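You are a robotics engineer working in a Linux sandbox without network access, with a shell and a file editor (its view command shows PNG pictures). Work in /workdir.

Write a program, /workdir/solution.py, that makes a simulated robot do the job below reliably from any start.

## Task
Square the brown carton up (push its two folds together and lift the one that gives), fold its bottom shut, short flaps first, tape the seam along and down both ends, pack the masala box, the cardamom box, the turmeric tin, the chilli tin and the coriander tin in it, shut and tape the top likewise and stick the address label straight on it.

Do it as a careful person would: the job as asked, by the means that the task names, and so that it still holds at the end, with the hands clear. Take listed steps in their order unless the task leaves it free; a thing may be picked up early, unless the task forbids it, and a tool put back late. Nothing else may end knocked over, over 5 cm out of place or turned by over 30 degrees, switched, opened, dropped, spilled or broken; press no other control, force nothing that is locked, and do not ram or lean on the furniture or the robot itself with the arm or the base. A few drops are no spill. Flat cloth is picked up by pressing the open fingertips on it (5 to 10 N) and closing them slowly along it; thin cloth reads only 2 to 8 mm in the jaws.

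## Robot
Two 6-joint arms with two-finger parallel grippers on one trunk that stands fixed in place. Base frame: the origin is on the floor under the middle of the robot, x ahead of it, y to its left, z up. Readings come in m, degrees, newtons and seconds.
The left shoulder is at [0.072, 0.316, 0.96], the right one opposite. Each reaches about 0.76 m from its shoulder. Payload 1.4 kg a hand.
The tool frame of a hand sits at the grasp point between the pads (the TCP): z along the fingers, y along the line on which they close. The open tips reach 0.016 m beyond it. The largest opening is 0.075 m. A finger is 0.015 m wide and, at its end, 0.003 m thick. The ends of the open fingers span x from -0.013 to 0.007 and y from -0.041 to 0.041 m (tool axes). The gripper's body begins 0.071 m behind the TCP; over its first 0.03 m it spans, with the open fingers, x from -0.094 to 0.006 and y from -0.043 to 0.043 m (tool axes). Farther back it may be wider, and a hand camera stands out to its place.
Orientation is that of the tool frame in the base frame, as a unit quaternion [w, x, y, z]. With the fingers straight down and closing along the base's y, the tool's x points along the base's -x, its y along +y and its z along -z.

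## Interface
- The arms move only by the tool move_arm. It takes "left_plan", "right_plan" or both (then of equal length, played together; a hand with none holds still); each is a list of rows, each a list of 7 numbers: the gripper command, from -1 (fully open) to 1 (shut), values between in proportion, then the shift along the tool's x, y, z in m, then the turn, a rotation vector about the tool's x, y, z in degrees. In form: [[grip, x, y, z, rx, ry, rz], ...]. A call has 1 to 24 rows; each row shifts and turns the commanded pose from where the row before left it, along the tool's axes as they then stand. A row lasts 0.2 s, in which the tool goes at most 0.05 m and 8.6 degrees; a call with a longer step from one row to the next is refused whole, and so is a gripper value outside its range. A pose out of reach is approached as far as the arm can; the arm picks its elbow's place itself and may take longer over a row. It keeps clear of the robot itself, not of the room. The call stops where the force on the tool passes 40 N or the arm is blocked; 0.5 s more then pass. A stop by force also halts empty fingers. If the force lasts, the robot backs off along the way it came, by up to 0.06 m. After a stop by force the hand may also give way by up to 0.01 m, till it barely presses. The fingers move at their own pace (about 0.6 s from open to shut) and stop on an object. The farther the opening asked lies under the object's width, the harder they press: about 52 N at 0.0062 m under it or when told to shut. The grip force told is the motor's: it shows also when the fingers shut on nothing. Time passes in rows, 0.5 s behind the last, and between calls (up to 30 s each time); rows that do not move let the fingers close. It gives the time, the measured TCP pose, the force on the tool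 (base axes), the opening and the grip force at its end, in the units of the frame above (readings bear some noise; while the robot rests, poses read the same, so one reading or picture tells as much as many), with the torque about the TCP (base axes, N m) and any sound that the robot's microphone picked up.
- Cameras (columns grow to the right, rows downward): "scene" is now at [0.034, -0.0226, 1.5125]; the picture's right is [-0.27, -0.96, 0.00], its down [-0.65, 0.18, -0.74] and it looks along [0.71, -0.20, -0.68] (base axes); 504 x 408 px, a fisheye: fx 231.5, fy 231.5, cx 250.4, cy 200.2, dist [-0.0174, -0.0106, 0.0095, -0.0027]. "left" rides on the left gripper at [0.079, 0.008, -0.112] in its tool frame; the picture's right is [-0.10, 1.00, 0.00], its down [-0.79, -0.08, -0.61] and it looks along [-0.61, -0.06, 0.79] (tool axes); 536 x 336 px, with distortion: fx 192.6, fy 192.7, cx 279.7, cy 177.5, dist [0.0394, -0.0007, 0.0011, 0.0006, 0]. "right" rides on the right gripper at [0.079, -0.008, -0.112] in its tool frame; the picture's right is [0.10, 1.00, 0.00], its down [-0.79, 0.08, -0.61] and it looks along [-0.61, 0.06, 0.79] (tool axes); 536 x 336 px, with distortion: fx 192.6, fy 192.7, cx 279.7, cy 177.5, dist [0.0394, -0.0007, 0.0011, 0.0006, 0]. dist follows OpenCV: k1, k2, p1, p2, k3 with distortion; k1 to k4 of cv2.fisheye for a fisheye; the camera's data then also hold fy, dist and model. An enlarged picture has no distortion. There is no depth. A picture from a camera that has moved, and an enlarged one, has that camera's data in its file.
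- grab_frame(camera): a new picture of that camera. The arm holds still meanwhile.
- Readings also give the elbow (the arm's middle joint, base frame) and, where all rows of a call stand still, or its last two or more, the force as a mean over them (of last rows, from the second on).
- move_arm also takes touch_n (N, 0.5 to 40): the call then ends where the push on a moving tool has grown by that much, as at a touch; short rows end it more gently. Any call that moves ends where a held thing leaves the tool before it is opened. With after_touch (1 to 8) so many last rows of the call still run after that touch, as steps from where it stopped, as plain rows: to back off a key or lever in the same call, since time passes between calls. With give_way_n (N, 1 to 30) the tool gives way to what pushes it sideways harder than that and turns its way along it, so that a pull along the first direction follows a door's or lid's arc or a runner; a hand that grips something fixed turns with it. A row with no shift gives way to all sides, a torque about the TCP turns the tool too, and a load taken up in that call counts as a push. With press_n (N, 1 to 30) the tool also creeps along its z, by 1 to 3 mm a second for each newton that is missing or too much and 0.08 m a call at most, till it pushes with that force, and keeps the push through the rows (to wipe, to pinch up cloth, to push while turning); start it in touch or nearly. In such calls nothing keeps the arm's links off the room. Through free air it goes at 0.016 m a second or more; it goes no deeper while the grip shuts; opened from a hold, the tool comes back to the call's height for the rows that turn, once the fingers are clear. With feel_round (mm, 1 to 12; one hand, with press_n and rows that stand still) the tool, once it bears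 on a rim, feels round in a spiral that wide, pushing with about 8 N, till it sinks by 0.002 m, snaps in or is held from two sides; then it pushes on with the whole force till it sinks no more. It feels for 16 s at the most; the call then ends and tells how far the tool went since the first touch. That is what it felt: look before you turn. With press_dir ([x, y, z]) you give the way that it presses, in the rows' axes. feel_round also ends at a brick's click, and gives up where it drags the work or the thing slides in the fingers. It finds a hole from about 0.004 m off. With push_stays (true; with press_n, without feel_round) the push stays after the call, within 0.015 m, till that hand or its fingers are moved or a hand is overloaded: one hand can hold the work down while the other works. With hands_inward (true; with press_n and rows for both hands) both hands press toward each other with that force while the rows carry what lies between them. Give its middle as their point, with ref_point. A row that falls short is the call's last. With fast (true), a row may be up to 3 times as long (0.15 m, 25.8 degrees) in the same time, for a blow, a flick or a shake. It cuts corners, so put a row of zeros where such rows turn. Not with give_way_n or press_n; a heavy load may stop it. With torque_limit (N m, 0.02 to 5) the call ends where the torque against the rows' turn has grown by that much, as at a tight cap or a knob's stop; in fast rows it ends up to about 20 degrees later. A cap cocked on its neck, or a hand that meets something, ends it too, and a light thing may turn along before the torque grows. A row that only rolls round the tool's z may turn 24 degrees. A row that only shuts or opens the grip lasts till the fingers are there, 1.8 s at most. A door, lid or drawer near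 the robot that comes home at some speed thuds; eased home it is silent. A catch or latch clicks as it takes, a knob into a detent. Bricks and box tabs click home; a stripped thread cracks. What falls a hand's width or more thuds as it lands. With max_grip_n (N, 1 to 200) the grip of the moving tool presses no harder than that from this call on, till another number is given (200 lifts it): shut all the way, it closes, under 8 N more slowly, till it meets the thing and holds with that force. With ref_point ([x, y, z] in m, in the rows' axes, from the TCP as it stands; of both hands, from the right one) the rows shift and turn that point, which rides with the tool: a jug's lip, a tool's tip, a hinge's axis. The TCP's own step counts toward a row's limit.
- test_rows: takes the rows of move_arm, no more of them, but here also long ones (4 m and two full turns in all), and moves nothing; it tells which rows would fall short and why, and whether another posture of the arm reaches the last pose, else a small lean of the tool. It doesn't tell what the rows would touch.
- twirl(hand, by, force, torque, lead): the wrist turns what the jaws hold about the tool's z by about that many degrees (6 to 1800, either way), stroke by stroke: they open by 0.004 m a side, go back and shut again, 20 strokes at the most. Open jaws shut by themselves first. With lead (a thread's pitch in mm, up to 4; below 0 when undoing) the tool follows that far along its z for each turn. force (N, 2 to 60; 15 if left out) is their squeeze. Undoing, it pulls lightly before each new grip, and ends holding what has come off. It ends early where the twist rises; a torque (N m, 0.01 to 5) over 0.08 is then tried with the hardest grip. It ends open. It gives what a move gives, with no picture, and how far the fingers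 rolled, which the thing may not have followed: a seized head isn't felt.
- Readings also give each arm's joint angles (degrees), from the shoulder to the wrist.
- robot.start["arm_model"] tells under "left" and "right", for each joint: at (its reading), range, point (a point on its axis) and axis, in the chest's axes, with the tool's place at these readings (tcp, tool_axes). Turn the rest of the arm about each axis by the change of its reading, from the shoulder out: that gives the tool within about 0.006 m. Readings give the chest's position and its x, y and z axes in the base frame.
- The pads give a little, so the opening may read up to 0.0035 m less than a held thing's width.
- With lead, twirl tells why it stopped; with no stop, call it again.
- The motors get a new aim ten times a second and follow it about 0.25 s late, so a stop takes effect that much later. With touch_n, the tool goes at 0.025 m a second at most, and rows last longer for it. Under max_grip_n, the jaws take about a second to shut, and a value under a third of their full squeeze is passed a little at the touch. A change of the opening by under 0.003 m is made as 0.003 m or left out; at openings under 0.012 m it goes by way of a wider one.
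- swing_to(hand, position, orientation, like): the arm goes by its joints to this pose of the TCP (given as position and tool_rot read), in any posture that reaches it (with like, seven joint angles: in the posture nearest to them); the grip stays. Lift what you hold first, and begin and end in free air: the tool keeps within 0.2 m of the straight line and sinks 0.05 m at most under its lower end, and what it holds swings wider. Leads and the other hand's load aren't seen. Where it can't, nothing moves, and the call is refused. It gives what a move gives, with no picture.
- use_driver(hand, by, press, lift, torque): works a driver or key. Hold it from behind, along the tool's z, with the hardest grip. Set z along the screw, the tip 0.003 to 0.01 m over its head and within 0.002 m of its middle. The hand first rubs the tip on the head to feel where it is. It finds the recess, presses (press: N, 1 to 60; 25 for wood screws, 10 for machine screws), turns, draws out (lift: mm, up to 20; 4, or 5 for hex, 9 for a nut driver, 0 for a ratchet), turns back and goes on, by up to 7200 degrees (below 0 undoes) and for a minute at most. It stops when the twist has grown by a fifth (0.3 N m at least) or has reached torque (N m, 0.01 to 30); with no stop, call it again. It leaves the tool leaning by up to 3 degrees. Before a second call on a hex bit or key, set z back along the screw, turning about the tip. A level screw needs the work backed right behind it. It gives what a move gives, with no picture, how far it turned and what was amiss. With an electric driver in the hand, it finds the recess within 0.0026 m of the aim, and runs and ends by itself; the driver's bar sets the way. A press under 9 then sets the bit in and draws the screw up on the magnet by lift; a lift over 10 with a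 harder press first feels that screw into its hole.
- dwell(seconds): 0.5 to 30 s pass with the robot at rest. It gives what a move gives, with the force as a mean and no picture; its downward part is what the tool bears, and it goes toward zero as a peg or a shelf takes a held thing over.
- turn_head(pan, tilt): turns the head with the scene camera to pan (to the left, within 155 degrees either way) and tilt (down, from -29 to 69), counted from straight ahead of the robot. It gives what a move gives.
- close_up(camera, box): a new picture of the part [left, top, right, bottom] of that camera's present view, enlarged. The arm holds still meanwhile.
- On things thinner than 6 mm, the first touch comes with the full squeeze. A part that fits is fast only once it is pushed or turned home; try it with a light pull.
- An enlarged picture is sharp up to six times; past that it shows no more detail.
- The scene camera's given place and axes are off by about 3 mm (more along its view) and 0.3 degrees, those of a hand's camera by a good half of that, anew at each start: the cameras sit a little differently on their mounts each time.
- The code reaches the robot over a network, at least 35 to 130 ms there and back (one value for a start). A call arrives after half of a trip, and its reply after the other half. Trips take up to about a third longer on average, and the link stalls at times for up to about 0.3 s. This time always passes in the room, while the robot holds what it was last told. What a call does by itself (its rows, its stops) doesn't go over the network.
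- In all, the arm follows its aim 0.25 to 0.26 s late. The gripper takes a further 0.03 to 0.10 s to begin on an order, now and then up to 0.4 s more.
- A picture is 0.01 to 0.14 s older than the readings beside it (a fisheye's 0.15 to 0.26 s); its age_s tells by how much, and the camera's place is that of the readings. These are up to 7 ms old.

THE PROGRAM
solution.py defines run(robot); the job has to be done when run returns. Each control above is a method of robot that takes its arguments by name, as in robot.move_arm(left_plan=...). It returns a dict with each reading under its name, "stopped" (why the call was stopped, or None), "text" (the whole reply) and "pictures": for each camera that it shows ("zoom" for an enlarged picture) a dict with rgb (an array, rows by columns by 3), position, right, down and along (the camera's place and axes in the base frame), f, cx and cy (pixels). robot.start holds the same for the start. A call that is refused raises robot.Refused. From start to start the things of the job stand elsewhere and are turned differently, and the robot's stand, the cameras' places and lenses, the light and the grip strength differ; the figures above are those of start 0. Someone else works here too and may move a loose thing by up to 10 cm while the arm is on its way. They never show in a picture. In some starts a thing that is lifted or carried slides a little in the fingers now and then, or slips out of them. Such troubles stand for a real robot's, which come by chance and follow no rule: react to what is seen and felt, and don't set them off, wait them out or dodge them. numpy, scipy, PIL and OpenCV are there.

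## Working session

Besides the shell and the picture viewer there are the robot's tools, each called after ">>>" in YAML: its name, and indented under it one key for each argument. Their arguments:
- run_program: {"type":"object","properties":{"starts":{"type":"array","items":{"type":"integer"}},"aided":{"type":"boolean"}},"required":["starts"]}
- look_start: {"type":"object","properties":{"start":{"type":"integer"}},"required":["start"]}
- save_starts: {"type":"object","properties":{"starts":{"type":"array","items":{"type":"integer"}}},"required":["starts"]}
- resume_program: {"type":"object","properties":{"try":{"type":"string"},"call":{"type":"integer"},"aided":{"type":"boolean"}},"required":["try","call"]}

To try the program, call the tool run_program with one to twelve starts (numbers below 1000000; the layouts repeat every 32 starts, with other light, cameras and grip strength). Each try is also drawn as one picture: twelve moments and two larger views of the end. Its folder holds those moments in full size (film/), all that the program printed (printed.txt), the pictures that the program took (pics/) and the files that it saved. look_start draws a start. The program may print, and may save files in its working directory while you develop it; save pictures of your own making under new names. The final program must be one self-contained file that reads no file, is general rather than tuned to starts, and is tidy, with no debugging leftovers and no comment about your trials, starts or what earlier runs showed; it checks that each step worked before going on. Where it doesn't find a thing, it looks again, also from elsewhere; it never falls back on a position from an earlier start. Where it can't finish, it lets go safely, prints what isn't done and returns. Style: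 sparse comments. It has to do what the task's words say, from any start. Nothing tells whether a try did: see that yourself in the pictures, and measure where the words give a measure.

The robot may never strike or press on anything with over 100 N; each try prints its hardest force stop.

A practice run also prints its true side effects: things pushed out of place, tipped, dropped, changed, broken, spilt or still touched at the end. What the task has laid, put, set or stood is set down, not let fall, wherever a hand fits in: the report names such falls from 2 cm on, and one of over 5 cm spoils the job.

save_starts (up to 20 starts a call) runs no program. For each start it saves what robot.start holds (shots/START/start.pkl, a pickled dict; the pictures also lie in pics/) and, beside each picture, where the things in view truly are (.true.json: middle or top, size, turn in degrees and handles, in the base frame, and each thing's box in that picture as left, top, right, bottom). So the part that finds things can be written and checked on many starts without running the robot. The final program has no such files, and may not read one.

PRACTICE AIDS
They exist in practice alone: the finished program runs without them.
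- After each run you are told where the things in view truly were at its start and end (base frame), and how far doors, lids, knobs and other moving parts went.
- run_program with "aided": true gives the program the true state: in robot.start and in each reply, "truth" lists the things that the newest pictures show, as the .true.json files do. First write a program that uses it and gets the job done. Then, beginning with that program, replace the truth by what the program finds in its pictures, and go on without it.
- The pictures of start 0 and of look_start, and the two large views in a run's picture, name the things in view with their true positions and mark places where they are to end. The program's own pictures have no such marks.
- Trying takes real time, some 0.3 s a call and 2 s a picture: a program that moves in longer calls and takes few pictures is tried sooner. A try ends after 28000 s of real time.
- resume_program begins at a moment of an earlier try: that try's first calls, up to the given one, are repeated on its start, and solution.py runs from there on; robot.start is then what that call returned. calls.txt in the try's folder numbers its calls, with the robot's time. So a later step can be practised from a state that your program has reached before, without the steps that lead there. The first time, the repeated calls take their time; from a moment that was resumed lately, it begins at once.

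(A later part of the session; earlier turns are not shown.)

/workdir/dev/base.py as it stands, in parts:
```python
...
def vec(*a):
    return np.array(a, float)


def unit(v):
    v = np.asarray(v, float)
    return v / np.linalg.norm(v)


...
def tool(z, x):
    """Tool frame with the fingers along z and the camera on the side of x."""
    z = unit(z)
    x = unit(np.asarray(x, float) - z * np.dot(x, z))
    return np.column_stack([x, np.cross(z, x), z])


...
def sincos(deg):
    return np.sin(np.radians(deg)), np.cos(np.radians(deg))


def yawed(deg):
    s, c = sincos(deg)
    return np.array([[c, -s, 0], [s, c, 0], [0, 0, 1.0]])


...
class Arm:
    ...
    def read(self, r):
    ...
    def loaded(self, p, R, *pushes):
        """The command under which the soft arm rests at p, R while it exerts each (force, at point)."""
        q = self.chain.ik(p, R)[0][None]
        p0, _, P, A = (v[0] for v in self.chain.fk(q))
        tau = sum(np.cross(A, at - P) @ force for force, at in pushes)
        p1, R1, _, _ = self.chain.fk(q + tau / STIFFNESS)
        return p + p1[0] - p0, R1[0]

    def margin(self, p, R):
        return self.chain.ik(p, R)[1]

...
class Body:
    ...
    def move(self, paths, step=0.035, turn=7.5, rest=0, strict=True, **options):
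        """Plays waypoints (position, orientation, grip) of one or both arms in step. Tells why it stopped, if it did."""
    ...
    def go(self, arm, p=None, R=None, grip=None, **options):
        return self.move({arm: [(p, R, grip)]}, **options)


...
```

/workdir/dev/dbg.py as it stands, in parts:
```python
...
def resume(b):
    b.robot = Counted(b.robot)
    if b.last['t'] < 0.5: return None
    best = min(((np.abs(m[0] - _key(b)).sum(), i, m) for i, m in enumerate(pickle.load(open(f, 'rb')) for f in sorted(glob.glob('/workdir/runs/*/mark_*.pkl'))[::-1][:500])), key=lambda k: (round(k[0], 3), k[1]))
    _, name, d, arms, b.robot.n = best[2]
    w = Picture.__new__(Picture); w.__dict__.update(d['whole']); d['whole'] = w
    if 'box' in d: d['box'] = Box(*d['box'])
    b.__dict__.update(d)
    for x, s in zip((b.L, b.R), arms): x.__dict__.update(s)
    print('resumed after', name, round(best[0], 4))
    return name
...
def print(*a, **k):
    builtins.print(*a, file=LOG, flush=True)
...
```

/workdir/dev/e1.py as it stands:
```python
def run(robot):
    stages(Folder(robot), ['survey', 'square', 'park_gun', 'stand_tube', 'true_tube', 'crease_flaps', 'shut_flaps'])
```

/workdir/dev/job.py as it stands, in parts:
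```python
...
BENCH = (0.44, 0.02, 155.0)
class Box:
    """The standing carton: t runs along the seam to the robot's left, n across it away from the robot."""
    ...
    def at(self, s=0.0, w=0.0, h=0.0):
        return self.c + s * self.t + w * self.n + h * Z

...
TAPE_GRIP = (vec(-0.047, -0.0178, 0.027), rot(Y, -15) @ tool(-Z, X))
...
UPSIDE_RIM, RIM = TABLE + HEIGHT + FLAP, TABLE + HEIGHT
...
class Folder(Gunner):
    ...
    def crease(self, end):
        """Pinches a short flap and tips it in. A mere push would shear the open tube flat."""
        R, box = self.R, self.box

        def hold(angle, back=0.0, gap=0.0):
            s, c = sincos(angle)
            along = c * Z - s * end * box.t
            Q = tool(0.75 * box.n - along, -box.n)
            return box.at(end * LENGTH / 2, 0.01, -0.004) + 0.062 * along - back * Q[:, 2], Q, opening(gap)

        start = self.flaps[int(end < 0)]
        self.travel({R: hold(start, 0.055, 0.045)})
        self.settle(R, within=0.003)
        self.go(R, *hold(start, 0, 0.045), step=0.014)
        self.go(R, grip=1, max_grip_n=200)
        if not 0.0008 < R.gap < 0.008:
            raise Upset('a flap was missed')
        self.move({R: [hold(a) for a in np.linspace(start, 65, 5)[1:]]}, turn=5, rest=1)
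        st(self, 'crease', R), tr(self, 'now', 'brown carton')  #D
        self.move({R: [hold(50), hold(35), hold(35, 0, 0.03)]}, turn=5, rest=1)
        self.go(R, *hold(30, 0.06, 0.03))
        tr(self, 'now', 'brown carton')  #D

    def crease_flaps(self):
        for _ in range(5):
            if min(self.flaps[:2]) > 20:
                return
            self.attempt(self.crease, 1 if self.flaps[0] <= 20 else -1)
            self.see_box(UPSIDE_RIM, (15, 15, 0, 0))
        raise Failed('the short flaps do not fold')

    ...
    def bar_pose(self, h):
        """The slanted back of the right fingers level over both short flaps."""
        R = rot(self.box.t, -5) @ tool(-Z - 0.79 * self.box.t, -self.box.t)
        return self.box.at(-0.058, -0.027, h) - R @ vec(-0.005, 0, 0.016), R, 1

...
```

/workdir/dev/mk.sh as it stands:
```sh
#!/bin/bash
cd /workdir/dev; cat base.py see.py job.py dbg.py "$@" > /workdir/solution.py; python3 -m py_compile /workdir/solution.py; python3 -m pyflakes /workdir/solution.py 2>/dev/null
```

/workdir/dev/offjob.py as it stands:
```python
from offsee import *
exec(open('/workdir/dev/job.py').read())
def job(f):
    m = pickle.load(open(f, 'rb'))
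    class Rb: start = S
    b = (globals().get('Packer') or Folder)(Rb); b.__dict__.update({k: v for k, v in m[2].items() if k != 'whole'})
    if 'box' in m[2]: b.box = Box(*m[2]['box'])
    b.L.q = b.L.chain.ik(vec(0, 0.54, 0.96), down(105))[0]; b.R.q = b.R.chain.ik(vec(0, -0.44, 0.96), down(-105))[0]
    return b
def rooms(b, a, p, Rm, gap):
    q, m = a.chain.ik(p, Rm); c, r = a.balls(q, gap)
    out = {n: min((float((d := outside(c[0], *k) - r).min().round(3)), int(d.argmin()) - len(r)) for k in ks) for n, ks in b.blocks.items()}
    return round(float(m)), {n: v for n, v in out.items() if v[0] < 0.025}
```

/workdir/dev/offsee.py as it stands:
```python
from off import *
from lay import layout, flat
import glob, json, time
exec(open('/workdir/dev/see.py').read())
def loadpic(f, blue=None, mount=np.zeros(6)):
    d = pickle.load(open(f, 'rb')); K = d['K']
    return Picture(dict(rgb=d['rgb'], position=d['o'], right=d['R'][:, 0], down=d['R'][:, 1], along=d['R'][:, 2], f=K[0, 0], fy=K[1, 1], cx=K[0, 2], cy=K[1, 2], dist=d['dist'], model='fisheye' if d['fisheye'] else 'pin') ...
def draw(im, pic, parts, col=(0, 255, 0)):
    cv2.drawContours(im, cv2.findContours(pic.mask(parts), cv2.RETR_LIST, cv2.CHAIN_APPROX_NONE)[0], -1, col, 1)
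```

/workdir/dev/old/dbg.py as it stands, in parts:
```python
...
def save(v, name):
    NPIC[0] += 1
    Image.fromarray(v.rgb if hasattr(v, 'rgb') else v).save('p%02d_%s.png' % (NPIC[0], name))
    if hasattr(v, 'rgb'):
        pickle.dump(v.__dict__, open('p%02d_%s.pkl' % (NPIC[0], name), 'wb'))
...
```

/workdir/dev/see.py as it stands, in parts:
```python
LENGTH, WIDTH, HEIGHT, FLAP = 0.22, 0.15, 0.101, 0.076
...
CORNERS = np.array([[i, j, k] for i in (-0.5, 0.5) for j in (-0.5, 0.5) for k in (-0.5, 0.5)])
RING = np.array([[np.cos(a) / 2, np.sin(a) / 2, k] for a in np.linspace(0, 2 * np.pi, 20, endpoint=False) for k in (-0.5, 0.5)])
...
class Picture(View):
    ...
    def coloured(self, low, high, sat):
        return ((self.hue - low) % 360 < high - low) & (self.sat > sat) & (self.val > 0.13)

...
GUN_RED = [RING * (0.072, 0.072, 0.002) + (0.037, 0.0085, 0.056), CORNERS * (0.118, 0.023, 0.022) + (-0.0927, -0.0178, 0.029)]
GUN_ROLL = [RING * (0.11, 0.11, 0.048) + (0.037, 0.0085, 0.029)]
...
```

```bash
cd /workdir/dev; cat > t29.py <<'EOF'
from offjob import *
b = job(glob.glob('/workdir/runs/070_start56/mark_136*')[0]); box = Box(*BENCH, UPSIDE_RIM); b.box = box
b.blocks['trunk'] = Body(b.robot).blocks['trunk']
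R = b.R
def hold(end, angle, lean, back=0.0, w=0.01, out=0.0):
    s, c = sincos(angle)
    along = c * Z - s * end * box.t
    Q = tool(lean * box.n - along, -box.n)
    return box.at(end * LENGTH / 2, w, -0.004) + 0.062 * along - back * Q[:, 2], Q
del b.blocks['carton']
b.blocks['near'] = [(box.at(0, -WIDTH/2, FLAP/2), yawed(box.yaw), vec(LENGTH, 0.003, FLAP))]
b.blocks['far'] = [(box.at(0, WIDTH/2, FLAP/2), yawed(box.yaw), vec(LENGTH, 0.003, FLAP))]
for end in (1, -1):
  for lean in (0.6, 0.75, 0.9, 1.05):
    for w in (0.01, 0.03):
      print(end, lean, w, [(a, bk, *rooms(b, R, *hold(end, a, lean, bk, w), 0.003 if not bk else 0.045)) for a, bk in ((0, 0.055), (0, 0), (30, 0), (50, 0), (65, 0), (30, 0.055))])
EOF
python3 t29.py | sed 's/{}//g'
```

```text
1 0.6 0.01 [(0, 0.055, 23, ), (0, 0, 24, ), (30, 0, 17, ), (50, 0, 9, {'near': (0.009, -19), 'far': (0.011, -56)}), (65, 0, -10, {'near': (-0.006, -19), 'far': (0.011, -56)}), (30, 0.055, 12, )]
1 0.6 0.03 [(0, 0.055, 20, ), (0, 0, 21, {'far': (0.018, -94)}), (30, 0, 12, {'near': (0.022, -21), 'far': (0.011, -84)}), (50, 0, 2, {'near': (0.002, -20), 'far': (-0.007, -56)}), (65, 0, -7, {'near': (-0.013, -19), 'far': (0.001, -56)}), (30, 0.055, 7, )]
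1 0.75 0.01 [(0, 0.055, 29, ), (0, 0, 29, ), (30, 0, 23, ), (50, 0, 18, {'near': (0.009, -19), 'far': (0.02, -56)}), (65, 0, 14, {'near': (-0.017, -17), 'far': (0.019, -56)}), (30, 0.055, 21, )]
1 0.75 0.03 [(0, 0.055, 26, ), (0, 0, 26, {'far': (0.021, -94)}), (30, 0, 19, {'near': (0.018, -21), 'far': (0.016, -84)}), (50, 0, 14, {'near': (0.002, -19), 'far': (0.002, -56)}), (65, 0, 10, {'near': (-0.011, -19), 'far': (-0.001, -56)}), (30, 0.055, 18, )]
1 0.9 0.01 [(0, 0.055, 34, ), (0, 0, 33, ), (30, 0, 28, {'near': (0.023, -29)}), (50, 0, 24, {'near': (0.007, -18)}), (65, 0, 18, {'near': (-0.021, -17)}), (30, 0.055, 27, {'near': (0.021, -70)})]
1 0.9 0.03 [(0, 0.055, 31, ), (0, 0, 30, {'near': (0.023, -21), 'far': (0.023, -94)}), (30, 0, 25, {'near': (0.018, -21), 'far': (0.02, -84)}), (50, 0, 21, {'near': (-0.004, -19), 'far': (0.01, -56)}), (65, 0, 18, {'near': (-0.017, -17), 'far': (0.008, -56)}), (30, 0.055, 24, )]
1 1.05 0.01 [(0, 0.055, 37, ), (0, 0, 36, ), (30, 0, 31, {'near': (0.017, -29)}), (50, 0, 29, {'near': (0.006, -18)}), (65, 0, 18, {'near': (-0.024, -22)}), (30, 0.055, 31, {'near': (0.014, -70)})]
1 1.05 0.03 [(0, 0.055, 35, ), (0, 0, 34, {'near': (0.021, -21)}), (30, 0, 29, {'near': (0.018, -20), 'far': (0.024, -84)}), (50, 0, 26, {'near': (-0.004, -19), 'far': (0.017, -56)}), (65, 0, 19, {'near': (-0.024, -17), 'far': (0.015, -56)}), (30, 0.055, 29, )]
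-1 0.6 0.01 [(0, 0.055, -7, ), (0, 0, -7, ), (30, 0, 24, ), (50, 0, 35, {'near': (0.009, -19), 'far': (0.011, -55)}), (65, 0, 40, {'near': (-0.007, -19), 'far': (0.01, -55)}), (30, 0.055, 26, )]
-1 0.6 0.03 [(0, 0.055, -7, ), (0, 0, -7, ), (30, 0, 20, {'near': (0.022, -21), 'far': (0.011, -83)}), (50, 0, 31, {'near': (0.002, -20), 'far': (-0.007, -55)}), (65, 0, 37, {'near': (-0.006, -20), 'far': (-0.01, -55)}), (30, 0.055, 23, )]
-1 0.75 0.01 [(0, 0.055, 0, ), (0, 0, 2, ), (30, 0, 28, ), (50, 0, 38, {'near': (0.009, -19), 'far': (0.02, -55)}), (65, 0, 43, {'near': (-0.017, -17), 'far': (0.019, -55)}), (30, 0.055, 31, )]
-1 0.75 0.03 [(0, 0.055, -7, ), (0, 0, -7, ), (30, 0, 25, {'near': (0.018, -21), 'far': (0.016, -83)}), (50, 0, 35, {'near': (0.002, -19), 'far': (0.002, -55)}), (65, 0, 40, {'near': (-0.011, -19), 'far': (-0.001, -55)}), (30, 0.055, 28, )]
-1 0.9 0.01 [(0, 0.055, 11, ), (0, 0, 11, ), (30, 0, 31, {'near': (0.023, -25)}), (50, 0, 40, {'near': (0.007, -18)}), (65, 0, 45, {'near': (-0.021, -17)}), (30, 0.055, 34, {'near': (0.021, -69)})]
-1 0.9 0.03 [(0, 0.055, 6, ), (0, 0, 5, {'near': (0.023, -21), 'far': (0.023, -93)}), (30, 0, 28, {'near': (0.018, -21), 'far': (0.02, -83)}), (50, 0, 37, {'near': (-0.004, -19), 'far': (0.01, -55)}), (65, 0, 42, {'near': (-0.017, -17), 'far': (0.008, -55)}), (30, 0.055, 32, )]
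-1 1.05 0.01 [(0, 0.055, 17, ), (0, 0, 16, ), (30, 0, 34, {'near': (0.017, -25)}), (50, 0, 42, {'near': (0.006, -18)}), (65, 0, 46, {'near': (-0.024, -22)}), (30, 0.055, 37, {'near': (0.014, -69)})]
-1 1.05 0.03 [(0, 0.055, 14, ), (0, 0, 12, {'near': (0.021, -21)}), (30, 0, 31, {'near': (0.018, -20), 'far': (0.024, -83)}), (50, 0, 39, {'near': (-0.004, -19), 'far': (0.017, -55)}), (65, 0, 44, {'near': (-0.024, -17), 'far': (0.015, -55)}), (30, 0.055, 35, )]
```

```bash
cd /workdir/dev; python3 - <<'EOF'
s = open('job.py').read()
s = s.replace("Q = tool(0.75 * box.n - along, -box.n)", "Q = tool(np.interp(angle, (0, 55), (0.95, 0.7)) * box.n - along, -box.n)")
s = s.replace("np.linspace(start, 65, 5)[1:]]}, turn=5, rest=1)", "np.linspace(start, 57, 5)[1:]]}, turn=5, rest=1)")
s = s.replace("self.move({R: [hold(50), hold(35), hold(35, 0, 0.03)]}, turn=5, rest=1)\n        self.go(R, *hold(30, 0.06, 0.03))", "self.move({R: [hold(42), hold(28), hold(28, 0, 0.03)]}, turn=5, rest=1)\n        self.go(R, *hold(25, 0.06, 0.03))")
s = s.replace("if min(self.flaps[:2]) > 20:", "if min(self.flaps[:2]) > 15:").replace("self.flaps[0] <= 20", "self.flaps[0] <= 15")
open('job.py','w').write(s)
s = open('dbg.py').read()
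s = s.replace("    b.__dict__.update(d)\n", "    d['blocks']['trunk'] = b.blocks['trunk']\n    b.__dict__.update(d)\n")
open('dbg.py','w').write(s)
EOF
./mk.sh e1.py
```

```text
(no output)
```

>>> resume_program:
  try: "070_start56"
  call: 136
  aided: true

```text
start 56: the program ran to its end; ended at 391 s after 39 calls; force stops 0; side effects: none; picture: runs/071_start56/film.png
truly, at the start (base frame, m): masala box middle [0.337, 0.451, 0.758], turned 41.0 degrees; brown carton inside top [0.366, 0.141, 0.818], turned -104.0 degrees; cardamom box middle [0.614, 0.327, 0.758], turned -95.0 degrees; turmeric tin middle [0.431, 0.306, 0.76], turned -154.0 degrees; chilli tin middle [0.251, 0.238, 0.76], turned -153.0 degrees; coriander tin middle [0.609, 0.196, 0.76], turned 167.0 degrees; address label middle [0.268, -0.523, 0.815], turned -61.0 degrees; brown carton back bottom flap middle [0.287, 0.006, 0.751], turned to 0.0 degrees (shut 90.0, open 0.0); brown carton back wall middle [0.373, -0.016, 0.751], turned to 178.0 degrees (shut 90.0, open 0.0); brown carton left bottom flap middle [0.336, 0.184, 0.748], turned to 0.0 degrees (shut 90.0, open 0.0); brown carton front bottom flap middle [0.323, 0.151, 0.742], turned to 0.0 degrees (shut 90.0, open 0.0); brown carton back top flap middle [0.459, -0.037, 0.751], turned to 0.0 degrees (shut 90.0, open 0.0); brown carton left wall middle [0.418, 0.164, 0.748], turned to 2.0 degrees (shut 90.0, open 0.0); brown carton front top flap middle [0.496, 0.108, 0.742], turned to 0.0 degrees (shut 90.0, open 0.0); brown carton left top flap middle [0.5, 0.143, 0.748], turned to 0.0 degrees (shut 90.0, open 0.0); red tape gun middle [0.388, -0.331, 0.769], turned 2.0 degrees
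truly, at the end (base frame, m): brown carton middle [0.49, 0.096, 0.866], turned 164.0 degrees; masala box middle [0.337, 0.451, 0.758], turned 41.0 degrees; brown carton inside top [0.469, 0.023, 0.911], turned 164.0 degrees; cardamom box middle [0.614, 0.327, 0.758], turned -95.0 degrees; turmeric tin middle [0.431, 0.374, 0.76], turned -144.0 degrees; chilli tin middle [0.261, 0.505, 0.76], turned -57.0 degrees; coriander tin middle [0.458, 0.474, 0.76], turned -170.0 degrees; address label middle [0.268, -0.523, 0.815], turned -61.0 degrees; brown carton front bottom flap middle [0.49, 0.097, 0.955], turned to -1.5 degrees (shut 90.0, open 0.0); brown carton back bottom flap middle [0.441, -0.05, 0.955], turned to -1.4 degrees (shut 90.0, open 0.0); brown carton left bottom flap middle [0.541, 0.003, 0.932], turned to 60.7 degrees (shut 90.0, open 0.0); brown carton right bottom flap middle [0.391, 0.044, 0.93], turned to 64.4 degrees (shut 90.0, open 0.0); brown carton left wall middle [0.573, -0.008, 0.866], turned to 87.5 degrees (shut 90.0, open 0.0); brown carton back wall middle [0.441, -0.049, 0.866], turned to 92.5 degrees (shut 90.0, open 0.0); brown carton right wall middle [0.358, 0.055, 0.866], turned to 87.5 degrees (shut 90.0, open 0.0); brown carton front top flap middle [0.49, 0.096, 0.778], turned to 1.2 degrees (shut 90.0, open 0.0)
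truly, parts that move: brown carton back bottom flap turns from 90 (shut) to 0 (open) degrees: 0 at the start, -11.5 to 2.6 on the way, -1.4 at the end; brown carton back wall turns from 90 (shut) to 0 (open) degrees: 178 at the start, 45 to 178 on the way, 92.5 at the end; brown carton left bottom flap turns from 90 (shut) to 0 (open) degrees: 0 at the start, 0 to 117.6 on the way, 60.7 at the end; brown carton front bottom flap turns from 90 (shut) to 0 (open) degrees: 0 at the start, -4.2 to 0.5 on the way, -1.5 at the end; brown carton back top flap turns from 90 (shut) to 0 (open) degrees: 0 at the start, -0.2 to 0.8 on the way, 0.8 at the end; brown carton left wall turns from 90 (shut) to 0 (open) degrees: 2 at the start, 2 to 135 on the way, 87.5 at the end; brown carton front top flap turns from 90 (shut) to 0 (open) degrees: 0 at the start, 0 to 3.4 on the way, 1.2 at the end; brown carton left top flap turns from 90 (shut) to 0 (open) degrees: 0 at the start, 0 to 0 on the way, 0 at the end
FAILED shut_flaps right hand out of reach, approached as far as the arm can
```

```bash
cd /workdir; ./lg 071; ls runs/071_start56 runs/071_start56/pics; tail -5 runs/071_start56/calls.txt | cut -c1-300
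```

```text
#### /workdir/runs/071_start56
resumed after true_tube 0.0005
 crease r t310 [0.409 0.06 0.952] e [10 8 6] F [-3 -1 6] gap 2.6
 truth: bbf=1 btf=0 bw=86 fbf=-1 ftf=1 lbf=0 ltf=0 lw=94
 truth: bbf=1 btf=1 bw=94 fbf=-1 ftf=0 lbf=0 ltf=0 lw=86
seen box [ 0.449 0.029 163.225 3.275 17.5 3.75 -1.25 1.25 ] err [ 2. -1.] 0.2 90
 truth: 
 crease r t338 [0.509 0.028 0.948] e [1 6 1] F [-2 -1 5] gap 2.6
 truth: bbf=0 bc [0.471, 0.105, 0.867] 163.0 tilt 89 bw=96 fbf=-4 ftf=3 lbf=55 ltf=0 lw=84 rbf=24
 truth: bbf=0 bc [0.49, 0.099, 0.866] 167.0 tilt 90 bw=96 fbf=-1 lbf=26 ltf=0 lw=84 rbf=24 rw=84
seen box [ 0.468 0.026 166.6 4.95 17.5 28.75 -1.25 0. ] err [ 2. -0.] -0.4 90
 truth: 
== crease_flaps @159 t=352 cpu=4
 truth: bbf=-1 bc [0.492, 0.099, 0.866] 166.0 tilt 90 bw=92 fbf=-2 lbf=118 lw=88 rbf=125 rtf=0 rw=88
 truth: bbf=-1 bc [0.49, 0.096, 0.866] 164.0 tilt 90 bw=92 fbf=-2 lbf=61 ltf=0 lw=88 rbf=64 rw=88
 [t=390.0] right hand out of reach, approached as far as the arm can: row 19 (row 19: joint 6 at its end (1 is at the shoulder); short by 0.006 m and 4.0 degrees)
 [t=391.0] right hand out of reach, approached as far as the arm can: row 1 (row 1: joint 6 at its end (1 is at the shoulder); short by 0.005 m and 5.0 degrees)
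FAILED shut_flaps right hand out of reach, approached as far as the arm can
 truth: bbf=-1 bc [0.49, 0.096, 0.866] 164.0 tilt 90 bw=92 fbf=-2 ftf=1 lbf=61 lw=88 rbf=64 rw=88
runs/071_start56:
calls.txt
film
film.png
log.txt
mark_159_crease_flaps.pkl
p001_see_box.pkl
p001_see_box.png
p002_see_box.pkl
p002_see_box.png
p003_stages.pkl
p003_stages.png
pics
printed.txt
solution.py

runs/071_start56/pics:
181_zoom.json
181_zoom.png
194_zoom.json
194_zoom.png
213_zoom.json
213_zoom.png
171 383.9 s move_arm
172 385.1 s move_arm
173 390.0 s move_arm
174 391.0 s move_arm
175 391.1 s close_up
```

```bash
cd /workdir; ls runs/*/*hover* runs/*/*leftzoom* 2>/dev/null | head -30
```

```text
runs/055_start28/p02_hover.pkl
runs/055_start28/p02_hover.png
runs/055_start28/p04_leftzoom.pkl
runs/055_start28/p04_leftzoom.png
runs/055_start28/p06_hover.pkl
runs/055_start28/p06_hover.png
runs/055_start28/p08_leftzoom.pkl
runs/055_start28/p08_leftzoom.png
runs/058_start28/p02_hover.pkl
runs/058_start28/p02_hover.png
runs/059_start28/p02_hover.pkl
runs/059_start28/p02_hover.png
```

```bash
cd /workdir; python3 mont.py /tmp/a.png 2 runs/055_start28/p02_hover.png runs/055_start28/p04_leftzoom.png runs/055_start28/p06_hover.png runs/055_start28/p08_leftzoom.png; cat mont.py; cat runs/055_start28/printed.txt | head -40
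```

```text
import sys
from PIL import Image, ImageDraw
out=sys.argv[1]; n=int(sys.argv[2]); fs=sys.argv[3:]
ims=[Image.open(f).convert('RGB') for f in fs]
w=max(i.width for i in ims); h=max(i.height for i in ims)
W=Image.new('RGB',(w*n,h*((len(ims)+n-1)//n)))
for i,im in enumerate(ims):
    ImageDraw.Draw(im).text((3,3),fs[i].split('/')[-1],fill=(255,255,0))
    W.paste(im,(i%n*w,i//n*h))
W.save(out)
restored from /workdir/runs/054_start28/state.pkl 0.0005 626.3
   truth: brown carton [0.41, -0.035, 0.792] yaw 147.0 tilt 90; btf=90; bw=93; ftf=90; ltf=90; lw=87; rtf=90; rw=87
box [0.4517 0.0292 0.841 ] 147
[-0.15, 0.03, 0.0] [-152.    8.   39.] F [ 1. -1. -3.] None
[-0.15, 0.03, 0.0] [-149.    5.   24.] F [-5.  5. -3.] None
   truth: brown carton [0.41, -0.035, 0.792] yaw 147.0 tilt 90; btf=90; bw=93; ftf=90; ltf=90; lw=87; rtf=90; rw=87
   gun err centre [-2. -2. -8.] handle [ 5. -2. -6.] tilt 89 168.0 [0.848, 1.162]
[-0.15, -0.05, 0.0] [-152.    2.  -43.] F [-0.  1. -1.] None
[-0.15, -0.05, 0.0] [-150.    1.  -50.] F [ 0.  1. -2.] None
   truth: brown carton [0.41, -0.035, 0.792] yaw 147.0 tilt 90; btf=90; bw=93; ftf=90; ltf=90; lw=87; rtf=90; rw=87
   gun err centre [-2. -2. -6.] handle [ 5. -3. -4.] tilt 89 159.0 [0.777, 1.089]
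```

View /tmp/a.png

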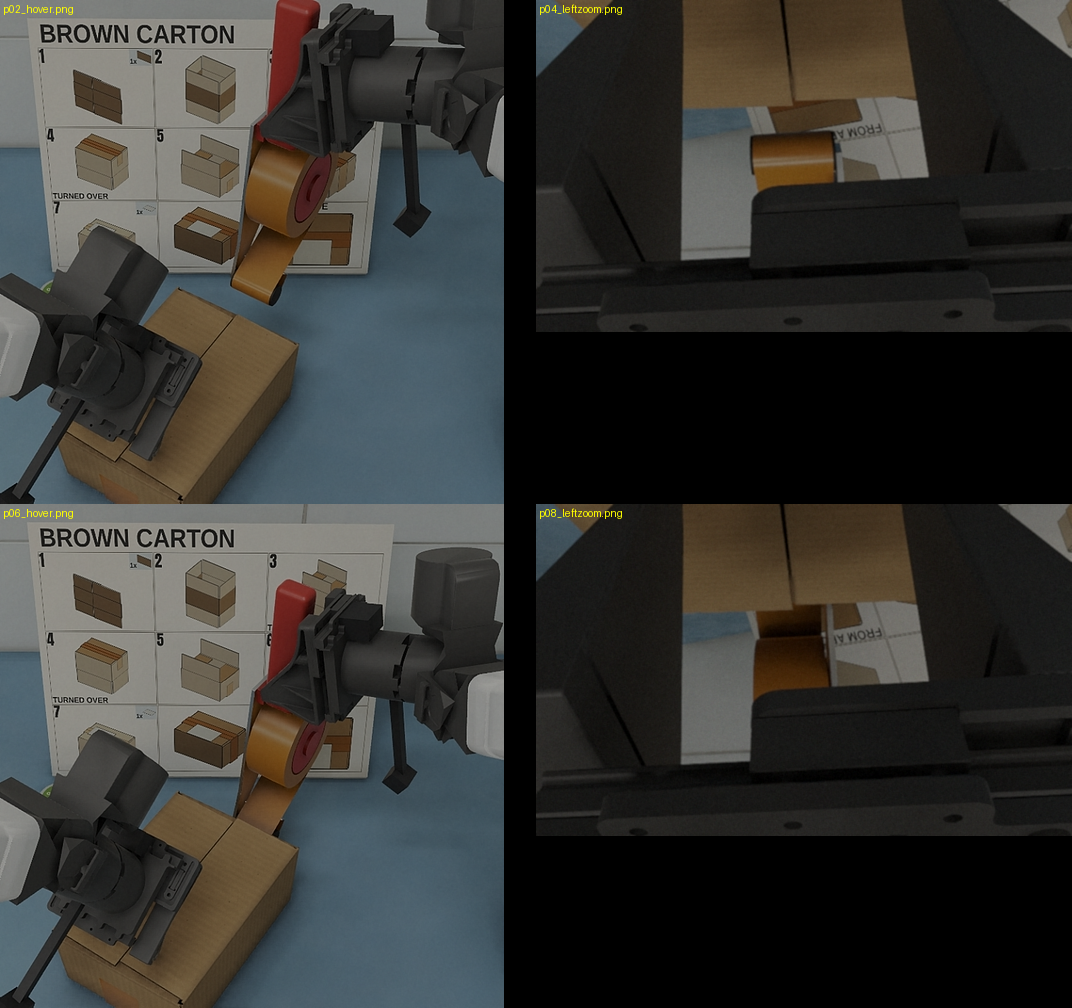

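```bash
cd /workdir/dev; cat > t29.py <<'EOF'
from offjob import *
b = job(glob.glob('/workdir/runs/070_start56/mark_136*')[0]); L, R = b.L, b.R
RO = vec(0.1425, -0.0505, 0.029)
def roller(box, s, h, lean, along=0., onto=0.):
    sin, cos = sincos(lean)
    G = np.column_stack([-Z * cos - box.t * sin, Z * sin - box.t * cos, -box.n]); r = box.at(s, 0, h)
    p, Q = r + G @ (TAPE_GRIP[0] - RO), G @ TAPE_GRIP[1]
    m0 = R.margin(p, Q)
    return min(m0, R.margin(*R.loaded(p, Q, (along * box.t - onto * Z, r), (5 * Z, r + G @ (0.02 * X - RO)))))
for rim in (UPSIDE_RIM, RIM):
  print('rim', rim)
  for x, y in ((0.44, 0.02), (0.42, 0.02), (0.46, 0.02), (0.44, 0.0), (0.44, 0.04)):
    for yaw in (135, 142, 148, 155, 162):
        box = b.box = Box(x, y, yaw, rim)
        bar = [R.margin(*b.bar_pose(h)[:2]) for h in (-0.004, 0.055, 0.12)]
        tape = [roller(box, *w) for w in ((-0.15, 0.03, 0), (-0.124, -0.05, 0, 7), (-0.103, 0.012, 12, 0.3, 7), (0.1, 0.012, 54, 1, 7), (0.124, -0.05, 54, -7, 1), (0.124, -0.05, 30, -1.5), (0.145, 0.05, 10))]
        RL = tool(-Z - 0.6 * box.t, box.t); z = unit(-Z - 1.4 * box.n - 0.4 * box.t)
        pin = [L.margin(box.at(0.06, 0, h) - 0.014 * RL[:, 2], RL) for h in (0, 0.08)] + [L.margin(box.at(0, 0.06, 0.004) - 0.014 * z, tool(z, -Z))]
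        print(x, y, yaw, 'bar', np.round(bar), 'tape', np.round(tape), 'pin', np.round(pin))
EOF
python3 t29.py
```

```text
rim 0.9169999999999999
0.44 0.02 135 bar [ 20.   8. -15.] tape [26. 37. 35. 35. 30. 39. 30.] pin [ 39.  31. -26.]
0.44 0.02 142 bar [24. 18.  1.] tape [21. 33. 33. 41. 36. 44. 33.] pin [39. 31. -6.]
0.44 0.02 148 bar [17. 17. 10.] tape [16. 30. 31. 45. 41. 47. 35.] pin [39. 31. 11.]
0.44 0.02 155 bar [8. 8. 8.] tape [ 7. 24. 28. 47. 41. 46. 37.] pin [39. 30. 24.]
0.44 0.02 162 bar [-2. -2. -2.] tape [-7. 18. 24. 39. 31. 41. 38.] pin [38. 29. 30.]
0.42 0.02 135 bar [22.  9. -9.] tape [29. 40. 37. 35. 27. 40. 31.] pin [ 41.  33. -19.]
0.42 0.02 142 bar [26. 19.  2.] tape [25. 36. 35. 41. 33. 44. 34.] pin [41. 33.  2.]
0.42 0.02 148 bar [20. 20. 11.] tape [20. 33. 33. 46. 38. 48. 36.] pin [41. 33. 16.]
0.42 0.02 155 bar [10. 10. 10.] tape [13. 28. 31. 47. 41. 45. 38.] pin [40. 32. 28.]
0.42 0.02 162 bar [1. 1. 1.] tape [ 1. 23. 27. 39. 31. 39. 39.] pin [40. 31. 34.]
0.46 0.02 135 bar [ 17.   7. -17.] tape [23. 34. 33. 35. 32. 39. 29.] pin [ 37.  28. -26.]
0.46 0.02 142 bar [21. 16. -2.] tape [17. 30. 31. 41. 38. 43. 32.] pin [ 37.  29. -19.]
0.46 0.02 148 bar [15. 15.  9.] tape [11. 26. 28. 45. 44. 46. 34.] pin [37. 29.  4.]
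0.46 0.02 155 bar [5. 5. 5.] tape [-7. 21. 25. 48. 41. 48. 36.] pin [37. 28. 19.]
0.46 0.02 162 bar [-4. -4. -4.] tape [-7. 13. 21. 40. 31. 42. 37.] pin [36. 27. 27.]
0.44 0.0 135 bar [23. 13. -4.] tape [27. 38. 36. 38. 30. 42. 32.] pin [ 37.  29. -23.]
0.44 0.0 142 bar [23. 22.  7.] tape [22. 34. 34. 43. 36. 46. 35.] pin [38. 29. -3.]
0.44 0.0 148 bar [15. 15. 15.] tape [16. 30. 32. 48. 41. 49. 37.] pin [37. 29. 14.]
0.44 0.0 155 bar [5. 5. 5.] tape [ 8. 25. 29. 43. 36. 42. 38.] pin [37. 28. 24.]
0.44 0.0 162 bar [-4. -4. -4.] tape [-7. 19. 25. 35. 27. 37. 39.] pin [36. 27. 30.]
0.44 0.04 135 bar [ 15.   2. -19.] tape [26. 36. 34. 32. 30. 37. 28.] pin [ 40.  32. -29.]
0.44 0.04 142 bar [20. 13. -8.] tape [21. 33. 32. 38. 35. 41. 31.] pin [41. 32. -9.]
0.44 0.04 148 bar [19. 18.  5.] tape [15. 29. 30. 43. 41. 45. 33.] pin [41. 32.  7.]
0.44 0.04 155 bar [10. 10. 10.] tape [ 5. 24. 27. 48. 46. 49. 35.] pin [40. 32. 23.]
0.44 0.04 162 bar [0. 0. 0.] tape [-7. 17. 23. 43. 35. 44. 37.] pin [40. 31. 30.]
rim 0.841
0.44 0.02 135 bar [24. 21. 11.] tape [35. 43. 43. 39. 30. 44. 39.] pin [ 44.  39. -11.]
0.44 0.02 142 bar [25. 25. 19.] tape [30. 39. 41. 45. 36. 47. 42.] pin [44. 39. 11.]
0.44 0.02 148 bar [17. 17. 17.] tape [26. 35. 39. 45. 33. 43. 44.] pin [44. 39. 22.]
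0.44 0.02 155 bar [8. 8. 8.] tape [20. 31. 36. 37. 25. 36. 46.] pin [44. 38. 29.]
0.44 0.02 162 bar [-2. -2. -2.] tape [12. 25. 32. 28. 19. 29. 47.] pin [43. 37. 34.]
0.42 0.02 135 bar [26. 23. 12.] tape [37. 45. 45. 37. 27. 45. 40.] pin [46. 41. -0.]
0.42 0.02 142 bar [28. 27. 21.] tape [33. 42. 43. 43. 33. 48. 43.] pin [46. 41. 16.]
0.42 0.02 148 bar [20. 20. 20.] tape [29. 38. 41. 45. 34. 42. 45.] pin [46. 41. 25.]
0.42 0.02 155 bar [10. 10. 10.] tape [24. 32. 38. 37. 27. 34. 47.] pin [46. 40. 32.]
0.42 0.02 162 bar [1. 1. 1.] tape [17. 26. 35. 28. 20. 28. 48.] pin [45. 39. 34.]
0.46 0.02 135 bar [21. 18. 10.] tape [32. 40. 40. 39. 32. 43. 38.] pin [ 42.  36. -18.]
0.46 0.02 142 bar [23. 22. 17.] tape [27. 36. 38. 45. 38. 47. 41.] pin [42. 37.  3.]
0.46 0.02 148 bar [15. 15. 15.] tape [22. 32. 36. 45. 32. 44. 43.] pin [42. 37. 16.]
0.46 0.02 155 bar [5. 5. 5.] tape [15. 27. 33. 38. 24. 37. 44.] pin [42. 36. 25.]
0.46 0.02 162 bar [-4. -4. -4.] tape [ 4. 21. 29. 29. 18. 31. 46.] pin [41. 35. 31.]
0.44 0.0 135 bar [27. 24. 16.] tape [35. 43. 44. 40. 30. 47. 41.] pin [ 43.  37. -12.]
0.44 0.0 142 bar [23. 23. 23.] tape [31. 39. 42. 46. 36. 45. 44.] pin [43. 37. 13.]
0.44 0.0 148 bar [15. 15. 15.] tape [26. 35. 39. 43. 31. 38. 46.] pin [43. 37. 21.]
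0.44 0.0 155 bar [5. 5. 5.] tape [20. 29. 37. 33. 23. 31. 47.] pin [42. 36. 29.]
0.44 0.0 162 bar [-4. -4. -4.] tape [12. 23. 33. 24. 17. 25. 48.] pin [41. 35. 35.]
0.44 0.04 135 bar [20. 17.  5.] tape [34. 42. 42. 36. 30. 42. 37.] pin [ 45.  40. -13.]
0.44 0.04 142 bar [24. 21. 15.] tape [30. 38. 40. 43. 35. 46. 40.] pin [46. 40.  8.]
0.44 0.04 148 bar [19. 19. 19.] tape [25. 34. 38. 47. 35. 45. 42.] pin [46. 40. 20.]
0.44 0.04 155 bar [10. 10. 10.] tape [19. 30. 35. 42. 28. 40. 44.] pin [46. 40. 29.]
0.44 0.04 162 bar [0. 0. 0.] tape [10. 24. 31. 33. 20. 33. 45.] pin [45. 39. 34.]
```

```bash
cd /workdir/dev; cat > t30.py <<'EOF'
from offjob import *
from PIL import Image
p = loadpic('/workdir/runs/055_start28/p02_hover.pkl')
box = Box(0.4517, 0.0292, 147, 0.841)
G = np.column_stack([-Z, -box.t, -box.n]); RO = vec(0.1425, -0.0505, 0.029)
r = box.at(-0.149, 0.005, 0.029)
ROLL = RING * (0.024, 0.024, 0.048) + RO
parts = [np.vstack([ROLL, CORNERS * (0, 0, 0.048) + (0.075, -0.03, 0.029)])]
im = p.rgb.copy()
draw(im, p, [r + (k - RO) @ G.T for k in parts]); draw(im, p, [r + (k - RO) @ G.T for k in GUN_ROLL], (0, 255, 255)); draw(im, p, [r + (k - RO) @ G.T for k in GUN_RED], (255, 255, 0))
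sat = np.dstack([(np.clip((p.sat - 0.3) / 0.6, 0, 1) * 255 * p.coloured(15, 55, 0)).astype(np.uint8)] * 3)
Image.fromarray(np.hstack([im[100:400, 150:400], sat[100:400, 150:400], p.rgb[100:400, 150:400]])).resize((1500, 600)).save('/tmp/a.png')
for u, v in ((255, 285), (265, 255), (265, 190), (240, 380), (280, 400), (325, 240), (205, 240)): print(u, v, p.hue[v, u].round(), p.sat[v, u].round(2), p.val[v, u].round(2))
EOF
python3 t30.py
```

```text
255 285 31.0 0.53 0.59
265 255 27.0 0.71 0.47
265 190 30.0 0.74 0.54
240 380 31.0 0.49 0.49
280 400 31.0 0.44 0.26
325 240 27.0 0.27 0.4
205 240 26.0 0.46 0.28
```

View /tmp/a.png

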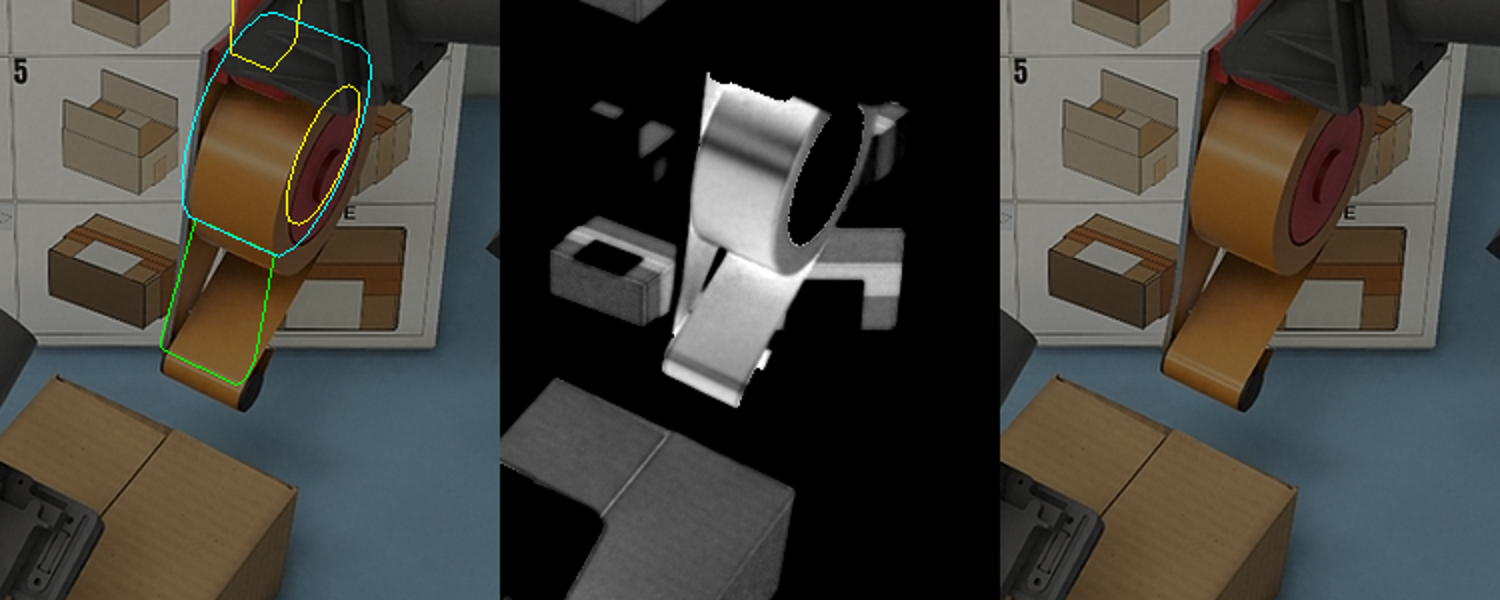

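```bash
cd /workdir; ls -d runs/*/*_lay.png | head; for r in 059 060 061; do ls runs/${r}_*/ | tr '\n' ' '; echo; done; cat runs/060*/printed.txt | cut -c1-170 | head -50
```

```text
runs/060_start28/p02_lay.png
runs/060_start28/p03_lay.png
runs/060_start28/p04_lay.png
runs/060_start28/p05_lay.png
runs/060_start28/p06_lay.png
calls.txt film film.png p01_look.pkl p01_look.png p02_hover.pkl p02_hover.png p03_look.pkl p03_look.png p04_in.pkl p04_in.png p05_pinch.pkl p05_pinch.png p06_over.pkl p06_over.png p07_over.pkl p07_over.png pics printed.txt solution.py state.pkl 
calls.txt film film.png p01_look.pkl p01_look.png p02_lay.pkl p02_lay.png p03_lay.pkl p03_lay.png p04_lay.pkl p04_lay.png p05_lay.pkl p05_lay.png p06_lay.pkl p06_lay.png p07_press.pkl p07_press.png p08_open.pkl p08_open.png p09_open.pkl p09_open.png p10_back.pkl p10_back.png p11_away.pkl p11_away.png p12_done.pkl p12_done.png pics printed.txt solution.py state.pkl 
runs/061_start124/: calls.txt film film.png p01_look.pkl p01_look.png pics printed.txt solution.py state.pkl  runs/061_start156/: calls.txt film film.png p01_look.pkl p01_look.png pics printed.txt solution.py state.pkl  runs/061_start188/: calls.txt film film.png p01_look.pkl p01_look.png pics printed.txt solution.py state.pkl  runs/061_start28/: calls.txt film film.png p01_look.pkl p01_look.png pics printed.txt solution.py state.pkl  runs/061_start60/: calls.txt film film.png p01_look.pkl p01_look.png pics printed.txt solution.py state.pkl  runs/061_start92/: calls.txt film film.png p01_look.pkl p01_look.png pics printed.txt solution.py state.pkl 
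restored from /workdir/runs/059_start28/state.pkl 0.0003 759.8
   truth: brown carton [0.489, -0.032, 0.792] yaw -153.0 tilt 90; btf=90; bw=93; ftf=90; ltf=90; lw=87; rtf=90; rw=87
box [0.4543 0.0362 0.841 ] -153
lay r t 761.1 p [ 0.4536 -0.0031  0.9429] e [-0.5  1.2  0.4] [-0.2  0.2 -0.3] F [-3.6 -2.1  1.7] gap 0.0003 14.4  
   truth: address label [0.495, 0.001, 0.894] yaw -67.0 tilt 46; brown carton [0.489, -0.032, 0.792] yaw -153.0 tilt 90; btf=90; bw=93; ftf=90; ltf=90; lw=87; rbf=90; rtf
lay r t 762.4 p [ 0.4511 -0.0046  0.9257] e [-0.3  1.1  1.2] [ 0.3  0.1 -0.3] F [-0.3  0.6  2.6] gap 0.0003 14.4  
   truth: address label [0.496, 0.001, 0.881] yaw -67.0 tilt 41; brown carton [0.489, -0.032, 0.792] yaw -153.0 tilt 90; btf=90; bw=93; ftf=90; ltf=90; lw=87; rbf=90; rtf
lay r t 764.0 p [ 0.4371 -0.0126  0.9052] e [-0.   0.4  0.7] [ 0.4  0.2 -0.5] F [-0.3  0.4  1.9] gap 0.0003 14.2  
   truth: address label [0.488, -0.005, 0.871] yaw -67.0 tilt 26; brown carton [0.489, -0.032, 0.792] yaw -153.0 tilt 90; btf=90; bw=93; ftf=90; ltf=90; lw=87; rbf=90; rt
lay r t 765.3 p [ 0.4272 -0.017   0.8856] e [-1.   0.5  1.1] [ 0.4  0.3 -0.5] F [ 0.  -0.4  3.4] gap 0.0003 13.3  
   truth: address label [0.481, -0.01, 0.861] yaw -67.0 tilt 13; brown carton [0.489, -0.032, 0.792] yaw -153.0 tilt 90; btf=90; bw=93; ftf=90; ltf=90; lw=87; rbf=90; rtf
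lay r t 766.7 p [ 0.4284 -0.0156  0.8745] e [ 5.5  4.6 13. ] [-2.7  0.4  0.2] F [-1.  -2.8  6.2] gap 0.0003 14.3  
   truth: address label [0.485, -0.007, 0.855] yaw -67.0 tilt 1; brown carton [0.493, -0.028, 0.792] yaw -153.0 tilt 90; btf=90; bw=93; ftf=90; ltf=90; lw=87; rbf=90; rtf
press l t 774.9 p [0.4844 0.0318 0.8589] e [-2.  -4.  11.5] [ 2.   1.6 -0.5] F [ 0.1  3.2 13.7] gap 0.0 0.0  
   truth: address label [0.485, -0.007, 0.855] yaw -66.0 tilt 0; brown carton [0.493, -0.028, 0.792] yaw -153.0 tilt 90; btf=90; bw=93; ftf=90; ltf=90; lw=87; rbf=90; rtf
press l t 777.6 p [0.4792 0.024  0.8599] e [15.2 -0.9 12.5] [ 3.4 -2.5  0.6] F [ 5.1  5.8 12.1] gap 0.0 0.0  
   truth: address label [0.485, -0.007, 0.855] yaw -66.0 tilt 0
open r t 778.9 p [ 0.4281 -0.018   0.8755] e [5.2 2.2 8. ] [-2.  -0.  -0.1] F [ 0.9  0.3 -2.2] gap 0.0152 0.2  
   truth: address label [0.482, -0.009, 0.852] yaw -67.0 tilt 0; brown carton [0.492, -0.03, 0.792] yaw -153.0 tilt 90; btf=90; bw=93; ftf=90; ltf=90; lw=87; rbf=90; rtf=
back r t 781.1 p [ 0.3916 -0.0353  0.8751] e [4.4 3.1 7.6] [-1.6  0.2 -0.4] F [ 3.8  1.4 -1.4] gap 0.0152 0.1  
   truth: address label [0.48, -0.012, 0.847] yaw -67.0 tilt 0; brown carton [0.49, -0.032, 0.792] yaw -153.0 tilt 90; btf=90; bw=93; ftf=90; ltf=90; lw=87; rbf=90; rtf=9
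   truth: address label [0.48, -0.012, 0.846] yaw -67.0 tilt 0; brown carton [0.49, -0.032, 0.792] yaw -153.0 tilt 90; btf=90; bw=92; ftf=90; ltf=90; lw=88; rbf=90; rtf=9
press l t 789.7 p [ 0.4287 -0.0079  0.8609] e [16.  -8.1 13.7] [ 4.9 -1.8  0.6] F [3.6 0.4 7.9] gap 0.0 0.0  
   truth: address label [0.431, -0.041, 0.846] yaw -68.0 tilt 0; brown carton [0.441, -0.062, 0.792] yaw -154.0 tilt 90; btf=90; bw=92; ftf=90; ltf=90; lw=88; rtf=90; rw=
```

```bash
cd /workdir; python3 mont.py /tmp/a.png 3 runs/059_start28/p02_hover.png runs/059_start28/p05_pinch.png runs/059_start28/p06_over.png runs/060_start28/p04_lay.png runs/060_start28/p06_lay.png runs/060_start28/p08_open.png runs/060_start28/p11_away.png runs/060_start28/p12_done.png runs/059_start28/p07_over.png
```

```text
(no output)
```

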